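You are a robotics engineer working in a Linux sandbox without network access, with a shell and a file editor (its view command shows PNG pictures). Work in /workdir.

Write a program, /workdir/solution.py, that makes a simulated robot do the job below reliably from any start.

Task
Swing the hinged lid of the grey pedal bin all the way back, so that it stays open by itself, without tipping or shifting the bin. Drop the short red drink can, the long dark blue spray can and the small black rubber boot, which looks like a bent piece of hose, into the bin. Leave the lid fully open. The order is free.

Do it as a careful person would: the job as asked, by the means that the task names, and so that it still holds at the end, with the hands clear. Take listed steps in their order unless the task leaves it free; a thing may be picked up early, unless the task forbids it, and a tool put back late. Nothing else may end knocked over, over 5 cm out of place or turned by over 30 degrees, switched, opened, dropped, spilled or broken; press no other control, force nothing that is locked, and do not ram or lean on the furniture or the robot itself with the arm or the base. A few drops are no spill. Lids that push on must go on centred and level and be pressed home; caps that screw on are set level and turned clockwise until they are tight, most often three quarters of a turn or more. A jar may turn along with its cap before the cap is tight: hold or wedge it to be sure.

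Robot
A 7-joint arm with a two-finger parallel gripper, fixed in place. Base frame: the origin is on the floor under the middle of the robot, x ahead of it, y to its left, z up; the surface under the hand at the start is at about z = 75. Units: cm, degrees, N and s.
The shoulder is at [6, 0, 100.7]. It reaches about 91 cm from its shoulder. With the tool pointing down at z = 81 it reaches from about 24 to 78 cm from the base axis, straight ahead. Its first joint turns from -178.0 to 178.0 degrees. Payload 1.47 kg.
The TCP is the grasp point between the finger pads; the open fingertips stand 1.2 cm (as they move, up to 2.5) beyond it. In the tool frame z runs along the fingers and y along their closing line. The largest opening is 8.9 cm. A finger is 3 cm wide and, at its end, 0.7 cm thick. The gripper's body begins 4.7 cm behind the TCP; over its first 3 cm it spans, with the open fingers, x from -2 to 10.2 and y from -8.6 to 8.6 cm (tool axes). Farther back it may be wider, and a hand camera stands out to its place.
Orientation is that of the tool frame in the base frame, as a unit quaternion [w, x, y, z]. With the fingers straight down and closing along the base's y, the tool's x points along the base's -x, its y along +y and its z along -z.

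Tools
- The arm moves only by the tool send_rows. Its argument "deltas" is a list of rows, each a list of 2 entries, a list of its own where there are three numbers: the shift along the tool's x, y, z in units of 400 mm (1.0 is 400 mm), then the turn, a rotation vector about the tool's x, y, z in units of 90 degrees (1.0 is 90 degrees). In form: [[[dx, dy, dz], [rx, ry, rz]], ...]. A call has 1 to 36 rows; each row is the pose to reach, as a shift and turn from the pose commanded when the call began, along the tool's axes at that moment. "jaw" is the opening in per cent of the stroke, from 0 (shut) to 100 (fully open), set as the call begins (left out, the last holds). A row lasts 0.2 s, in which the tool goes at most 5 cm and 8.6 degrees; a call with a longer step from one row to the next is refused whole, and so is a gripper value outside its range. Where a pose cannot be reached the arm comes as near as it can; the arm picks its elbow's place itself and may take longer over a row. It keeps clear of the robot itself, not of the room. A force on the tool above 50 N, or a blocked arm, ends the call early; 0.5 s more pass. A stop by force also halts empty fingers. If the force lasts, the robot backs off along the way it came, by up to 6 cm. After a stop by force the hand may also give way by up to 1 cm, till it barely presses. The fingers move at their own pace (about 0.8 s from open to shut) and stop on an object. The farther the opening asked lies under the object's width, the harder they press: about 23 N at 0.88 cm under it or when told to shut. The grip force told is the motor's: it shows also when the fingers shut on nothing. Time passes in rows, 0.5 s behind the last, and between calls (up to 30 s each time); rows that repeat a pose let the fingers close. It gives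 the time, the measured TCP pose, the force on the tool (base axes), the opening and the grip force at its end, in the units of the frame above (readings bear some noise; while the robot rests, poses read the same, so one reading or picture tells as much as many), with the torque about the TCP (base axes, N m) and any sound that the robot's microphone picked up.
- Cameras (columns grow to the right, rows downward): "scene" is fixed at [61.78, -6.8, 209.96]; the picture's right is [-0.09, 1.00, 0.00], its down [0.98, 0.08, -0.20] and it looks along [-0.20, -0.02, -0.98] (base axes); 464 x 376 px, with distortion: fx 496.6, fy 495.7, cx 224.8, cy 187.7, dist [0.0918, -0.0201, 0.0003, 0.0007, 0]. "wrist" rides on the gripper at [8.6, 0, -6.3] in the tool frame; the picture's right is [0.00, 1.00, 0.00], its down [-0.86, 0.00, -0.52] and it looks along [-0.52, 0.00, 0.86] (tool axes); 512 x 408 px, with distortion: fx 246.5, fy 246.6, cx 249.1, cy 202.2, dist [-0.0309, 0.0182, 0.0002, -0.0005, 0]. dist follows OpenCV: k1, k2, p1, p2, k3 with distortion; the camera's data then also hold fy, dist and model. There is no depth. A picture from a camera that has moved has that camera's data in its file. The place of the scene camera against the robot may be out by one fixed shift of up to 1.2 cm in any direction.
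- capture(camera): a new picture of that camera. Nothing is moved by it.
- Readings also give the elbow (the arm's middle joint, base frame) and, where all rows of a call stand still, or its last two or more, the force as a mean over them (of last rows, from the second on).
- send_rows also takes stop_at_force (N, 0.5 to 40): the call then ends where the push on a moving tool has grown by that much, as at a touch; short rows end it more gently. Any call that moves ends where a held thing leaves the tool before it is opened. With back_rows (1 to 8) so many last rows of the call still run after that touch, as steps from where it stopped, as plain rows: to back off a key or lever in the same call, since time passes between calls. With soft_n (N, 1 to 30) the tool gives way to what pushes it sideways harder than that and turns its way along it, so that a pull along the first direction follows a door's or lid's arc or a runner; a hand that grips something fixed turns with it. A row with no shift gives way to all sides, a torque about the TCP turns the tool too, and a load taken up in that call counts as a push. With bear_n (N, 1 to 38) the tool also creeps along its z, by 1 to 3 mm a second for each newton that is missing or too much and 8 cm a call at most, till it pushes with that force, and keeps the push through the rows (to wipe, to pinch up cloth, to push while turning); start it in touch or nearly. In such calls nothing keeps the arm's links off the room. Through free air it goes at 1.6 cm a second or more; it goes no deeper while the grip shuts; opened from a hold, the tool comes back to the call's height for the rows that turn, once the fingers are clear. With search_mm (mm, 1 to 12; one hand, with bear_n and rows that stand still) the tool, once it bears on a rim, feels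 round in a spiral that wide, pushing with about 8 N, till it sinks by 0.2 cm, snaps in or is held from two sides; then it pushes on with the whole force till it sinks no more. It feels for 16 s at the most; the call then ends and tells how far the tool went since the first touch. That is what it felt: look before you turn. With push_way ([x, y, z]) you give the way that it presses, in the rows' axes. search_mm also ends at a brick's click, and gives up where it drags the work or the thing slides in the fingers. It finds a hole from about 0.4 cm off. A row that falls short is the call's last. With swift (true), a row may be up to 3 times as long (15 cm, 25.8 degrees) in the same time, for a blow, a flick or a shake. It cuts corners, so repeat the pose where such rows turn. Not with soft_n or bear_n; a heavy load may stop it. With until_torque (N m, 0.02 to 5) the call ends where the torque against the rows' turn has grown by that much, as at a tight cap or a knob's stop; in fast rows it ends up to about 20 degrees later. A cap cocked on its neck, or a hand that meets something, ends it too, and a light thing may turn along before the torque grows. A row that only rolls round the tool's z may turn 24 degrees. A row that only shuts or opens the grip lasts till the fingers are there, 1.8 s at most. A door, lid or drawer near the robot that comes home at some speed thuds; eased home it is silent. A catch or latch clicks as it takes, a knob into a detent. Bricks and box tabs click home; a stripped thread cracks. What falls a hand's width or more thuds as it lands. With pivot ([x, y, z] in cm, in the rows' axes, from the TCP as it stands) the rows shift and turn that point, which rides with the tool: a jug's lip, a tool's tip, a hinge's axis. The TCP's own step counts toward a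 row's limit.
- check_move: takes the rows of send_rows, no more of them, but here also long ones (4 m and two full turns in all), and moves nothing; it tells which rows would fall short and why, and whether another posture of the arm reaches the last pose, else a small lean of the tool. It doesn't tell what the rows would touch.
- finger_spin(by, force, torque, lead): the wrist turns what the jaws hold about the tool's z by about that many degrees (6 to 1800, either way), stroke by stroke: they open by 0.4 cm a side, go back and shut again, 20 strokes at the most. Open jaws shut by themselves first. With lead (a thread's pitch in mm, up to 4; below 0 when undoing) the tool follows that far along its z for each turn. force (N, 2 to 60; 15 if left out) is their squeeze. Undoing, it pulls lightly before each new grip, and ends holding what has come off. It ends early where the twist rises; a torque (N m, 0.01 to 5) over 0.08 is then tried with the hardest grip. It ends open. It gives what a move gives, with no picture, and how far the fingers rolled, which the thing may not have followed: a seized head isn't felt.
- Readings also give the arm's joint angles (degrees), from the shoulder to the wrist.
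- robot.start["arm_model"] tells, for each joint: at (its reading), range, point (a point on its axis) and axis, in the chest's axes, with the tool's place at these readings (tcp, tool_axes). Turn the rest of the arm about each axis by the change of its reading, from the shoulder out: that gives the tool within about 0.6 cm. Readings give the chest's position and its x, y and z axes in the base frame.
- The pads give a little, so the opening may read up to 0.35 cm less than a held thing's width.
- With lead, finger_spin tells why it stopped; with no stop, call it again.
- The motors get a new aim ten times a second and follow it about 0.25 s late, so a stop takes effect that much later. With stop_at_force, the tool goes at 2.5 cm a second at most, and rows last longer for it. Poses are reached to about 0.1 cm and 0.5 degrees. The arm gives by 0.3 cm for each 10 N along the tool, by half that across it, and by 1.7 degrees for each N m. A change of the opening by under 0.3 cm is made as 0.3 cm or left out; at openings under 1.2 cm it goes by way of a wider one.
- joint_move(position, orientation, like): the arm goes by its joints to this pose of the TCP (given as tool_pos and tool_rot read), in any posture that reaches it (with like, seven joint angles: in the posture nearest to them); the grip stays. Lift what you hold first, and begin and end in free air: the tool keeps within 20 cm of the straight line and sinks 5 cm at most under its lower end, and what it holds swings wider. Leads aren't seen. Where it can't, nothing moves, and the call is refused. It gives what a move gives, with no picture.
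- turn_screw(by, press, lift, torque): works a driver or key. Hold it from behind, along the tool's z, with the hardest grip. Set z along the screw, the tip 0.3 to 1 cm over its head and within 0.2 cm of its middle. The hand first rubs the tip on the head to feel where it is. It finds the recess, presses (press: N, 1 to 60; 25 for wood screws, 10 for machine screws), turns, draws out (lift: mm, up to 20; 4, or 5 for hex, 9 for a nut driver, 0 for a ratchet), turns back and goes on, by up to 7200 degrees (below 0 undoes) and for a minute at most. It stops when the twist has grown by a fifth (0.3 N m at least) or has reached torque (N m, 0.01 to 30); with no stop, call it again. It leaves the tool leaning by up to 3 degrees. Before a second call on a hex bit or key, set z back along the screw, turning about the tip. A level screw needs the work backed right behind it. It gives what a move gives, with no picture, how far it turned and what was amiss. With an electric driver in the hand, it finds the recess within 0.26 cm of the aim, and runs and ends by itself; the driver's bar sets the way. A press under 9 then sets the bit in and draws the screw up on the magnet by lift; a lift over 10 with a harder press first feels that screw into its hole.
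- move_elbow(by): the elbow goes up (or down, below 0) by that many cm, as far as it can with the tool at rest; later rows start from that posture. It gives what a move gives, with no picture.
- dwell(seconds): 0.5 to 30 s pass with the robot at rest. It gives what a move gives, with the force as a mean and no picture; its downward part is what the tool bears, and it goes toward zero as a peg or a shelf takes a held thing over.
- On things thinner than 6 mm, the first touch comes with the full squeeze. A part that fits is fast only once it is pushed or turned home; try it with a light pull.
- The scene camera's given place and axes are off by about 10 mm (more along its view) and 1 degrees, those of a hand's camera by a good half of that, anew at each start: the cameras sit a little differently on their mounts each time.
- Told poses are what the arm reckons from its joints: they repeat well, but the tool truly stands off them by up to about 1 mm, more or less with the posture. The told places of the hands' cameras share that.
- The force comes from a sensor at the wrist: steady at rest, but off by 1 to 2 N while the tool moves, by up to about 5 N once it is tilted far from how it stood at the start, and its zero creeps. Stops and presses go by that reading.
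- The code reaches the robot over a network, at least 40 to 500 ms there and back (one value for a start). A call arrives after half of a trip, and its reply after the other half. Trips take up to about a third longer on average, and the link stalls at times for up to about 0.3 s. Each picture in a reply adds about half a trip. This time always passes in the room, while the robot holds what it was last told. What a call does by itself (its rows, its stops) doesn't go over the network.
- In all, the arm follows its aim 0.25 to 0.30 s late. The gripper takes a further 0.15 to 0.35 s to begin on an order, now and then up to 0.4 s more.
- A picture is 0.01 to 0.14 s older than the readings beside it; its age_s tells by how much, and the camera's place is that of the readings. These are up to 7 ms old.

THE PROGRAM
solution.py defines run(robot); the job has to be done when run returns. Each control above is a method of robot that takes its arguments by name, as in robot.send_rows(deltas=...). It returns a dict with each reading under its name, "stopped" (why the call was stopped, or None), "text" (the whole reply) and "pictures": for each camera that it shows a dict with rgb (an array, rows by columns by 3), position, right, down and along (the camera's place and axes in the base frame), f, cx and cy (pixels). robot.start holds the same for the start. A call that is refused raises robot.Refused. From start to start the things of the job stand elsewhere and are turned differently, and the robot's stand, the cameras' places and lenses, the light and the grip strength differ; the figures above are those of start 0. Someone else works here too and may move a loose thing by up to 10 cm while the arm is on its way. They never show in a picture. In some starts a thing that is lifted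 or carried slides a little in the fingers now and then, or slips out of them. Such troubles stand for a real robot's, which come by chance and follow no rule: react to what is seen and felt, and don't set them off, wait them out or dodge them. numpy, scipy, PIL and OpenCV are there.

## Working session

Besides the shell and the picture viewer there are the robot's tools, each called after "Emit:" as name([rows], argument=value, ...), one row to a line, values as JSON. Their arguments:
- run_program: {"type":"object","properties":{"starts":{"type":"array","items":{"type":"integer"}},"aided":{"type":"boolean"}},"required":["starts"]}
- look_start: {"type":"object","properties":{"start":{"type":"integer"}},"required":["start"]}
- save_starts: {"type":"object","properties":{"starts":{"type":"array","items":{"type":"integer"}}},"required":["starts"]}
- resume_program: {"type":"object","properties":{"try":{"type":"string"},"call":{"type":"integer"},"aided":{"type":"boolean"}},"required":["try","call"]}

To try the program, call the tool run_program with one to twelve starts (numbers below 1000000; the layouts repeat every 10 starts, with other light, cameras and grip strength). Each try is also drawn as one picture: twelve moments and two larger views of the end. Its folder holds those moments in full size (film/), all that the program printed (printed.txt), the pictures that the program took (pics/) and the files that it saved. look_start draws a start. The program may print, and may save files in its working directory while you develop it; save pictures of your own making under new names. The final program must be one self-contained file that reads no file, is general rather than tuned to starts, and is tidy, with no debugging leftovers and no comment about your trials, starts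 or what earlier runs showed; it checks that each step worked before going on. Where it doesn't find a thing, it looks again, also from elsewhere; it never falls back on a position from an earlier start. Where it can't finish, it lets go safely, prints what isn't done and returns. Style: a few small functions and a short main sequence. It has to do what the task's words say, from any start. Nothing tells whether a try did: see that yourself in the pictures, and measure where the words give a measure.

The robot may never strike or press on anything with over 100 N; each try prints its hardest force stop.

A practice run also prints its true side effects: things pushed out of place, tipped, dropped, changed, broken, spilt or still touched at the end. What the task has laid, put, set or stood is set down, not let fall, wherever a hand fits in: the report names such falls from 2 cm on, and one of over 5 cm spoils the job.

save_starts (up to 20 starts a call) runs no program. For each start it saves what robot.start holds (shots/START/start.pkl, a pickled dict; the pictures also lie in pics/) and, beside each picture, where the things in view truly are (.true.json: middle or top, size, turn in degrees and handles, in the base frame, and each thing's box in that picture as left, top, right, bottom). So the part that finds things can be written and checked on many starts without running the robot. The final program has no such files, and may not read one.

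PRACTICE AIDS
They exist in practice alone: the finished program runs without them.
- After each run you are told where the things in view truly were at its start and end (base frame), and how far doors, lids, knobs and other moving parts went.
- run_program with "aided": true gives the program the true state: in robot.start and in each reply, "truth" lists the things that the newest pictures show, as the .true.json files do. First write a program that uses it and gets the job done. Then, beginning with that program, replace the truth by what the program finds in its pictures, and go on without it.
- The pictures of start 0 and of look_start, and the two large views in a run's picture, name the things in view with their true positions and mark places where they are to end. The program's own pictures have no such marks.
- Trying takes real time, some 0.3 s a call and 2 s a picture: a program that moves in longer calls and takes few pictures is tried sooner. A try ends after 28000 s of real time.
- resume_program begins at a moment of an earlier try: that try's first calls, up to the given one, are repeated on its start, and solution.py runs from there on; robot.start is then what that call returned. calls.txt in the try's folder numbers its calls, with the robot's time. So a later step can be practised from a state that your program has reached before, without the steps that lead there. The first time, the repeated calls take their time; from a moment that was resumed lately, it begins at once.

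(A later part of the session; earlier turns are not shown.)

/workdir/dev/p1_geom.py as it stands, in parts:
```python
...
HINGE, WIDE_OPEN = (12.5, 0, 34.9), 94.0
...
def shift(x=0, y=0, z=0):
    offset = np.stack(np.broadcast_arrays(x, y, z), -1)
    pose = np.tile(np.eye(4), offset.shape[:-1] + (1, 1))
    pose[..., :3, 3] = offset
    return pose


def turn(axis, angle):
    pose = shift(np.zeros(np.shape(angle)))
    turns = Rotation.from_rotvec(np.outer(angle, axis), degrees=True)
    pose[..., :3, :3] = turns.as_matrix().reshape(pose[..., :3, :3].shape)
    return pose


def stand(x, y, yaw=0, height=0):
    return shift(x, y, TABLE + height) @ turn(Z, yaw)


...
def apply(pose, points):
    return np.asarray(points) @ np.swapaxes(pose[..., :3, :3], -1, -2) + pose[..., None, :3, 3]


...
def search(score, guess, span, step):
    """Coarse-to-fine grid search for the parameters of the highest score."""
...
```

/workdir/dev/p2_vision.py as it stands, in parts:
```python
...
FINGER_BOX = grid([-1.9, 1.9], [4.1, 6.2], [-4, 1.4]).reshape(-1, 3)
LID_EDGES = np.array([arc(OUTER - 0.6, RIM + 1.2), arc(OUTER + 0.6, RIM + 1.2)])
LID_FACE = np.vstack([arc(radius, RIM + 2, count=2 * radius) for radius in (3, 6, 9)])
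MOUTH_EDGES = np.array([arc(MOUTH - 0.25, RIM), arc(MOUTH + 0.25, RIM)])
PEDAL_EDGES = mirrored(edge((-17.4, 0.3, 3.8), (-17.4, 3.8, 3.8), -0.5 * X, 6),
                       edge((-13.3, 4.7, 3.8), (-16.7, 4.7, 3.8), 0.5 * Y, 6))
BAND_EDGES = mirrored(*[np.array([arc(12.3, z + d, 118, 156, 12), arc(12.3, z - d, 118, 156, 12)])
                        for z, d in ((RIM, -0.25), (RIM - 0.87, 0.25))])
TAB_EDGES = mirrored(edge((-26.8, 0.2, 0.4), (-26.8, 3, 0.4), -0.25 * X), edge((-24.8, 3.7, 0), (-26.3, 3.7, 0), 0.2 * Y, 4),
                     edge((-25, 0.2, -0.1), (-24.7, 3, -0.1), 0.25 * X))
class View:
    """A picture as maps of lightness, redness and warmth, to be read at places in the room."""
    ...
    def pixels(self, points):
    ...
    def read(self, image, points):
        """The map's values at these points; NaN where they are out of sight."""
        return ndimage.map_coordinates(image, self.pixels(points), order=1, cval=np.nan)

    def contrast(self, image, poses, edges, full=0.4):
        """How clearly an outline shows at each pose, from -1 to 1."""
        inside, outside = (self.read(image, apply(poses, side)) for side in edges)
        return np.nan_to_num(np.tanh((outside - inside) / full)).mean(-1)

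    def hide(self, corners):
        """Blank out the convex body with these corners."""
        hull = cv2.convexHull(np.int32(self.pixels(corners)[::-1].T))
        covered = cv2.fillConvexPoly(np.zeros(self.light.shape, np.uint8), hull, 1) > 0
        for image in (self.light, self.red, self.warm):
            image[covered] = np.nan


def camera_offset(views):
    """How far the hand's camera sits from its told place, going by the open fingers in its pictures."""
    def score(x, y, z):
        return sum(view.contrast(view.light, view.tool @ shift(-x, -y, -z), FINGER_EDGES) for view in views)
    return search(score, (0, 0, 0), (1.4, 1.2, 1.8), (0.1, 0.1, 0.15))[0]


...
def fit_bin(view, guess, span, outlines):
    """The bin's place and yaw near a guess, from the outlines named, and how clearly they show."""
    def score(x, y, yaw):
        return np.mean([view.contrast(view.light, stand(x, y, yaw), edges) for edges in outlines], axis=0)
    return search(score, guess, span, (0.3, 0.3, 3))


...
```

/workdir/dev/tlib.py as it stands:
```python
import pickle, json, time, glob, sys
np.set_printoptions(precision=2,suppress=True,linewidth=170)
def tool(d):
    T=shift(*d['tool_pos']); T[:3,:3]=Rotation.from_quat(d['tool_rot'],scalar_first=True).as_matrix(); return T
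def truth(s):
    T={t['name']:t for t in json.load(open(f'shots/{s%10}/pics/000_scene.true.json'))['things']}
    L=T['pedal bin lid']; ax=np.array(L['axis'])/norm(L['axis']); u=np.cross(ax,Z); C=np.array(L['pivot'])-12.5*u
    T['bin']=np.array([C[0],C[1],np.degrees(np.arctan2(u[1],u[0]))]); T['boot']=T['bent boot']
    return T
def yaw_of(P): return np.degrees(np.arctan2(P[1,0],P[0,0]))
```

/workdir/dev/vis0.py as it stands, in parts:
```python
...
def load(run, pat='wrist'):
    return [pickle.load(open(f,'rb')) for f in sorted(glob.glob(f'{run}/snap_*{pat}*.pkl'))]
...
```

```bash
cd /workdir && cat > tmp/t_bin.py <<'EOF'
exec(open('dev/p1_geom.py').read()); exec(open('dev/p2_vision.py').read()); exec(open('dev/tlib.py').read())
import warnings; warnings.simplefilter('ignore')
print({(tuple(d['chest position']),str(np.round(d['chest axes'],2).tolist())) for d in (pickle.load(open(f'shots/{s}/start.pkl','rb')) for s in range(100))})
def mk(f,off=0):
    S=pickle.load(open(f,'rb')); tl=shift(*S['p']); tl[:3,:3]=S['R']; v=View(S['pic'],tl,off)
    if np.any(off):
        for sg in (1,-1): v.hide(apply(tl,FINGER_BOX*[1,sg,1]))
    return v
for run,s in (('003_start0',0),('004_start6',6),('004_start13',13),('004_start9',9)):
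  T=truth(s); print(run,T['bin'])
  fs=sorted(glob.glob(f'runs/{run}/snap_*wrist_bin*.pkl'))
  off=camera_offset([mk(f) for f in fs[:2]]); print(' off',off)
  B=stand(*T['bin'])
  def err(p): return np.r_[(inv(B)@stand(*p))[:2,3],p[2]-T['bin'][2]]
  for f in fs:
    v=mk(f,off); t0=time.time()
    def score(x, y):
        face = v.read(v.warm, apply(stand(x, y), LID_FACE))
        grey = np.mean(face < np.nanmedian(v.warm) - 0.06, axis=-1)
        return grey * v.contrast(v.warm, stand(x, y), LID_EDGES, 0.08)
    m,best=search(score,(40,0),(50,85),(1,1)); az=np.degrees(np.arctan2(m[1],m[0]-6))
    p1,s1=fit_bin(v,(*m,az),(1.5,1.5,90),[PEDAL_EDGES,BAND_EDGES])
    p2,s2=fit_bin(v,p1,(1.5,1.5,9),[BAND_EDGES]); 
    print('  ',f[-21:],'spot',err([*m,0])[:2],round(best,2),'ped+band',err(p1),round(s1,2),[round(float(v.contrast(v.light,stand(*p1),e)),2) for e in (PEDAL_EDGES,BAND_EDGES)],'band',err(p2),round(s2,2),round(time.time()-t0,1))
  for f in sorted(glob.glob(f'runs/{run}/snap_*wrist_open*.pkl')+glob.glob(f'runs/{run}/snap_*wrist_wide*.pkl')):
    v=mk(f,off); t0=time.time(); p,sc=fit_bin(v,T['bin']+[3,-2,0],(11,11,0),[MOUTH_EDGES]); hinge=B@shift(*HINGE)
    a=search(lambda a: v.contrast(v.light, hinge @ turn(Y, a), TAB_EDGES), [80], [20], [0.5])
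    tr=[t['now'] for t in pickle.load(open(f,'rb'))['truth'] if 'now' in t]
    print('  ',f[-22:],'mouth',err(p),round(sc,2),'angle',a,tr,round(time.time()-t0,1))
EOF
python3 tmp/t_bin.py
```

```text
{((-0.01, 0.01, 100.69), '[[1.0, 0.0, 0.0], [0.0, 1.0, 0.0], [0.0, 0.0, 1.0]]'), ((-0.02, -0.0, 100.7), '[[1.0, 0.0, 0.0], [0.0, 1.0, 0.0], [0.0, 0.0, 1.0]]'), ((-0.02, 0.01, 100.71), '[[1.0, 0.0, 0.0], [0.0, 1.0, 0.0], [0.0, 0.0, 1.0]]'), ((0.0, -0.01, 100.69), '[[1.0, 0.0, 0.0], [0.0, 1.0, 0.0], [0.0, 0.0, 1.0]]'), ((0.02, 0.01, 100.68), '[[1.0, 0.0, 0.0], [0.0, 1.0, 0.0], [0.0, 0.0, 1.0]]'), ((-0.0, 0.02, 100.72), '[[1.0, 0.0, 0.0], [0.0, 1.0, 0.0], [0.0, 0.0, 1.0]]'), ((-0.01, -0.01, 100.71), '[[1.0, 0.0, 0.0], [0.0, 1.0, 0.0], [0.0, 0.0, 1.0]]'), ((0.01, 0.01, 100.71), '[[1.0, 0.0, 0.0], [0.0, 1.0, 0.0], [0.0, 0.0, 1.0]]'), ((0.03, -0.02, 100.69), '[[1.0, 0.0, 0.0], [0.0, 1.0, 0.0], [0.0, 0.0, 1.0]]'), ((0.0, -0.0, 100.7), '[[1.0, 0.0, 0.0], [0.0, 1.0, 0.0], [0.0, 0.0, 1.0]]'), ((-0.0, 0.01, 100.71), '[[1.0, 0.0, 0.0], [0.0, 1.0, 0.0], [0.0, 0.0, 1.0]]'), ((0.01, -0.01, 100.71), '[[1.0, 0.0, 0.0], [0.0, 1.0, 0.0], [0.0, 0.0, 1.0]]'), ((0.01, 0.0, 100.68), '[[1.0, 0.0, 0.0], [0.0, 1.0, 0.0], [0.0, 0.0, 1.0]]'), ((-0.0, 0.02, 100.69), '[[1.0, 0.0, 0.0], [0.0, 1.0, 0.0], [0.0, 0.0, 1.0]]'), ((-0.01, -0.01, 100.7), '[[1.0, 0.0, 0.0], [0.0, 1.0, 0.0], [0.0, 0.0, 1.0]]'), ((-0.0, 0.0, 100.69), '[[1.0, 0.0, 0.0], [0.0, 1.0, 0.0], [0.0, 0.0, 1.0]]'), ((0.0, 0.0, 100.68), '[[1.0, 0.0, 0.0], [0.0, 1.0, 0.0], [0.0, 0.0, 1.0]]'), ((0.01, 0.01, 100.7), '[[1.0, 0.0, 0.0], [0.0, 1.0, 0.0], [0.0, 0.0, 1.0]]'), ((0.01, 0.01, 100.72), '[[1.0, 0.0, 0.0], [0.0, 1.0, 0.0], [0.0, 0.0, 1.0]]'), ((0.01, 0.0, 100.7), '[[1.0, 0.0, 0.0], [0.0, 1.0, 0.0], [0.0, 0.0, 1.0]]'), ((0.0, 0.01, 100.7),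 '[[1.0, 0.0, 0.0], [0.0, 1.0, 0.0], [0.0, 0.0, 1.0]]'), ((-0.0, 0.0, 100.67), '[[1.0, 0.0, 0.0], [0.0, 1.0, 0.0], [0.0, 0.0, 1.0]]'), ((-0.01, -0.01, 100.69), '[[1.0, 0.0, 0.0], [0.0, 1.0, 0.0], [0.0, 0.0, 1.0]]'), ((-0.01, 0.0, 100.71), '[[1.0, 0.0, 0.0], [0.0, 1.0, 0.0], [0.0, 0.0, 1.0]]'), ((0.02, -0.0, 100.71), '[[1.0, 0.0, 0.0], [0.0, 1.0, 0.0], [0.0, 0.0, 1.0]]'), ((0.0, 0.01, 100.68), '[[1.0, 0.0, 0.0], [0.0, 1.0, 0.0], [0.0, 0.0, 1.0]]'), ((-0.01, 0.0, 100.7), '[[1.0, 0.0, 0.0], [0.0, 1.0, 0.0], [0.0, 0.0, 1.0]]'), ((0.01, -0.02, 100.68), '[[1.0, 0.0, 0.0], [0.0, 1.0, 0.0], [0.0, 0.0, 1.0]]'), ((-0.0, -0.01, 100.71), '[[1.0, 0.0, 0.0], [0.0, 1.0, 0.0], [0.0, 0.0, 1.0]]'), ((0.01, 0.0, 100.73), '[[1.0, 0.0, 0.0], [0.0, 1.0, 0.0], [0.0, 0.0, 1.0]]'), ((0.01, -0.01, 100.7), '[[1.0, 0.0, 0.0], [0.0, 1.0, 0.0], [0.0, 0.0, 1.0]]'), ((0.0, 0.01, 100.69), '[[1.0, 0.0, 0.0], [0.0, 1.0, 0.0], [0.0, 0.0, 1.0]]'), ((-0.01, -0.0, 100.69), '[[1.0, 0.0, 0.0], [0.0, 1.0, 0.0], [0.0, 0.0, 1.0]]'), ((-0.02, -0.01, 100.7), '[[1.0, 0.0, 0.0], [0.0, 1.0, 0.0], [0.0, 0.0, 1.0]]'), ((-0.03, -0.01, 100.71), '[[1.0, 0.0, 0.0], [0.0, 1.0, 0.0], [0.0, 0.0, 1.0]]'), ((0.02, 0.0, 100.7), '[[1.0, 0.0, 0.0], [0.0, 1.0, 0.0], [0.0, 0.0, 1.0]]'), ((-0.01, 0.01, 100.7), '[[1.0, 0.0, 0.0], [0.0, 1.0, 0.0], [0.0, 0.0, 1.0]]'), ((0.0, -0.01, 100.7), '[[1.0, 0.0, 0.0], [0.0, 1.0, 0.0], [0.0, 0.0, 1.0]]'), ((-0.03, 0.0, 100.7), '[[1.0, 0.0, 0.0], [0.0, 1.0, 0.0], [0.0, 0.0, 1.0]]'), ((-0.02, 0.0, 100.71), '[[1.0, 0.0, 0.0], [0.0, 1.0, 0.0], [0.0, 0.0, 1.0]]'), ((0.0, -0.02, 100.69), '[[1.0, 0.0, 0.0], [0.0, 1.0, 0.0], [0.0, 0.0, 1.0]]'), ((-0.02, 0.02, 100.7), '[[1.0, 0.0, 0.0], [0.0, 1.0, 0.0], [0.0, 0.0, 1.0]]'), ((0.0, -0.01, 100.73), '[[1.0, 0.0, 0.0], [0.0, 1.0, 0.0], [0.0, 0.0, 1.0]]'), ((0.02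, 0.0, 100.68), '[[1.0, 0.0, 0.0], [0.0, 1.0, 0.0], [0.0, 0.0, 1.0]]'), ((-0.01, 0.01, 100.72), '[[1.0, 0.0, 0.0], [0.0, 1.0, 0.0], [0.0, 0.0, 1.0]]'), ((-0.01, 0.01, 100.68), '[[1.0, 0.0, 0.0], [0.0, 1.0, 0.0], [0.0, 0.0, 1.0]]'), ((-0.01, -0.01, 100.72), '[[1.0, 0.0, 0.0], [0.0, 1.0, 0.0], [0.0, 0.0, 1.0]]'), ((-0.0, -0.01, 100.72), '[[1.0, 0.0, 0.0], [0.0, 1.0, 0.0], [0.0, 0.0, 1.0]]'), ((0.0, 0.02, 100.7), '[[1.0, 0.0, 0.0], [0.0, 1.0, 0.0], [0.0, 0.0, 1.0]]'), ((0.01, -0.0, 100.69), '[[1.0, 0.0, 0.0], [0.0, 1.0, 0.0], [0.0, 0.0, 1.0]]'), ((-0.0, 0.0, 100.71), '[[1.0, 0.0, 0.0], [0.0, 1.0, 0.0], [0.0, 0.0, 1.0]]'), ((0.01, 0.0, 100.71), '[[1.0, 0.0, 0.0], [0.0, 1.0, 0.0], [0.0, 0.0, 1.0]]')}
003_start0 [ 60. -25.   0.]
 off [-0.37  0.09  0.4 ]
   snap_02_wrist_bin.pkl spot [ 0.56 -0.33] 0.81 ped+band [ 0.12 -0.27 -0.57] 0.46 [0.72, 0.2] band [ 0.09 -0.27 -3.91] 0.21 0.4
   snap_03_wrist_bin.pkl spot [ 0.33 -0.44] 0.75 ped+band [ 0.1  -0.11  0.91] 0.53 [0.76, 0.31] band [-0.03 -0.28  8.57] 0.34 0.4
   snap_04_wrist_bin.pkl spot [0.33 0.  ] 0.83 ped+band [ 0.27 -0.27 -1.37] 0.48 [0.65, 0.31] band [ 0.17 -0.13 -9.37] 0.34 0.4
   snap_05_wrist_bin.pkl spot [-0.22 -0.22] 0.84 ped+band [ 0.21 -0.86 -2.79] 0.29 [0.58, 0.0] band [ 0.88 -2.09 -2.79] 0.01 0.5
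   snap_06_wrist_bin.pkl spot [ 4.67 -0.33] 0.46 ped+band [  5.2    0.6  -24.02] 0.18 [0.32, 0.05] band [  6.4   -0.03 -34.02] 0.12 0.4
   snap_08_wrist_bin.pkl spot [0.   0.11] 0.31 ped+band [ 0.03 -0.26  7.25] 0.58 [0.41, 0.75] band [ 0.07 -0.26  1.59] 0.8 0.4
   snap_16_wrist_open.pkl mouth [ 0.47  0.23 -1.67] 0.31 angle (array([92.89]), np.float32(0.9833929)) [89.9] 0.1
   snap_18_wrist_open.pkl mouth [ 0.43 -0.23 -1.  ] 0.88 angle (array([59.56]), np.float32(0.0)) [89.9, -0.0] 0.1
   snap_19_wrist_open.pkl mouth [ 0.07 -0.13  2.67] 0.91 angle (array([59.56]), np.float32(0.0)) [89.9, -0.0] 0.1
   snap_20_wrist_open.pkl mouth [ 0.13 -0.03  2.33] 0.74 angle (array([59.56]), np.float32(0.0)) [89.9, -0.0] 0.1
   snap_22_wrist_wide.pkl mouth [ 0.07 -0.27  2.67] 0.31 angle (array([59.56]), np.float32(0.0)) [89.9] 0.1
004_start6 [ 60. -15.   0.]
 off [-0.32  0.24  0.25]
   snap_01_wrist_bin.pkl spot [ 0.11 -0.44] 0.86 ped+band [0.14 0.12 1.4 ] 0.45 [0.76, 0.14] band [ 0.11  0.06 11.4 ] 0.19 0.4
   snap_03_wrist_bin.pkl spot [ 2.44 -0.22] 0.66 ped+band [ 0.68 -1.46 -5.09] 0.32 [0.55, 0.1] band [-0.06 -0.19 -5.76] 0.43 0.4
   snap_11_wrist_open.pkl mouth [0.43 0.13 0.67] 0.33 angle (array([97.11]), np.float32(0.95716554)) [94.0] 0.1
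   snap_12_wrist_open.pkl mouth [ 0.37  0.03 -1.67] 0.88 angle (array([98.28]), np.float32(0.95531255)) [94.0] 0.1
   snap_13_wrist_open.pkl mouth [0.23 0.   1.  ] 0.87 angle (array([59.56]), np.float32(0.0)) [94.0] 0.1
   snap_14_wrist_wide.pkl mouth [-1.03  1.27 -0.67] 0.2 angle (array([59.56]), np.float32(0.0)) [94.0] 0.1
004_start13 [ 55. -25.   0.]
 off [-0.69  0.64 -0.07]
   snap_01_wrist_bin.pkl spot [0.22 0.11] 0.87 ped+band [0.19 0.28 0.84] 0.5 [0.77, 0.22] band [0.12 0.21 9.18] 0.27 0.5
   snap_03_wrist_bin.pkl spot [2.33 0.56] 0.66 ped+band [0.57 1.19 3.87] 0.39 [0.64, 0.13] band [-0.07  0.19 -5.46] 0.46 0.4
   snap_11_wrist_open.pkl mouth [ 0.53  0.03 -0.67] 0.35 angle (array([96.17]), np.float32(0.957887)) [94.0] 0.1
   snap_12_wrist_open.pkl mouth [0.1 0.1 2. ] 0.9 angle (array([96.39]), np.float32(0.92371446)) [94.0] 0.1
   snap_13_wrist_open.pkl mouth [-0.2   0.13  2.67] 0.89 angle (array([59.56]), np.float32(0.0)) [94.0] 0.1
   snap_14_wrist_wide.pkl mouth [-1.   1.6  1. ] 0.2 angle (array([59.56]), np.float32(0.0)) [94.0] 0.1
004_start9 [60.06 24.76 45.  ]
 off [-0.12 -0.01 -0.45]
   snap_01_wrist_bin.pkl spot [-0.35  0.37] 0.83 ped+band [-0.09  0.16  0.49] 0.52 [0.81, 0.22] band [-0.02  0.23  8.83] 0.27 0.4
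   snap_03_wrist_bin.pkl spot [-0.35 -0.1 ] 0.66 ped+band [-0.18  0.11  0.73] 0.61 [0.75, 0.48] band [-0.18  0.11  5.4 ] 0.48 0.4
   snap_11_wrist_open.pkl mouth [ 0.26 -0.07  1.67] 0.36 angle (array([95.33]), np.float32(0.96808624)) [94.0] 0.1
   snap_12_wrist_open.pkl mouth [-0.14  0.09  2.  ] 0.9 angle (array([95.]), np.float32(0.95648974)) [94.0] 0.1
   snap_13_wrist_open.pkl mouth [-0.16  0.16 -1.67] 0.9 angle (array([59.56]), np.float32(0.0)) [94.0] 0.1
   snap_14_wrist_wide.pkl mouth [-1.06  1.77  2.67] 0.22 angle (array([59.56]), np.float32(0.0)) [94.0] 0.1
```

```bash
cd /workdir && cat > tmp/t_ov.py <<'EOF'
exec(open('dev/p1_geom.py').read()); exec(open('dev/p2_vision.py').read()); exec(open('dev/tlib.py').read())
def mk(f,off=0):
    S=pickle.load(open(f,'rb')); tl=shift(*S['p']); tl[:3,:3]=S['R']; v=View(S['pic'],tl,off)
    return v
ims=[]
for run,s,ks in (('004_start6',6,(1,3,5)),('004_start9',9,(1,3,5))):
  T=truth(s); fs=sorted(glob.glob(f'runs/{run}/snap_*wrist_bin*.pkl')); off=camera_offset([mk(f) for f in fs[:2]])
  for k in ks:
    v=mk(glob.glob(f'runs/{run}/snap_{k:02d}_*')[0],off); im=cv2.resize(v.lens['rgb'],None,fx=2,fy=2,interpolation=cv2.INTER_CUBIC)
    for E in (PEDAL_EDGES,BAND_EDGES):
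        for side,c in zip(E,((255,0,0),(0,255,0))):
            for y,x in v.pixels(apply(stand(*T['bin']),side)).T: cv2.circle(im,(int(2*x+1),int(2*y+1)),1,c,-1)
    ims.append(im[100:,180:830])
cv2.imwrite('tmp/o.png',np.vstack([np.hstack(ims[:3]),np.hstack(ims[3:])])[...,::-1])
EOF
python3 tmp/t_ov.py
```

```text
(no output)
```

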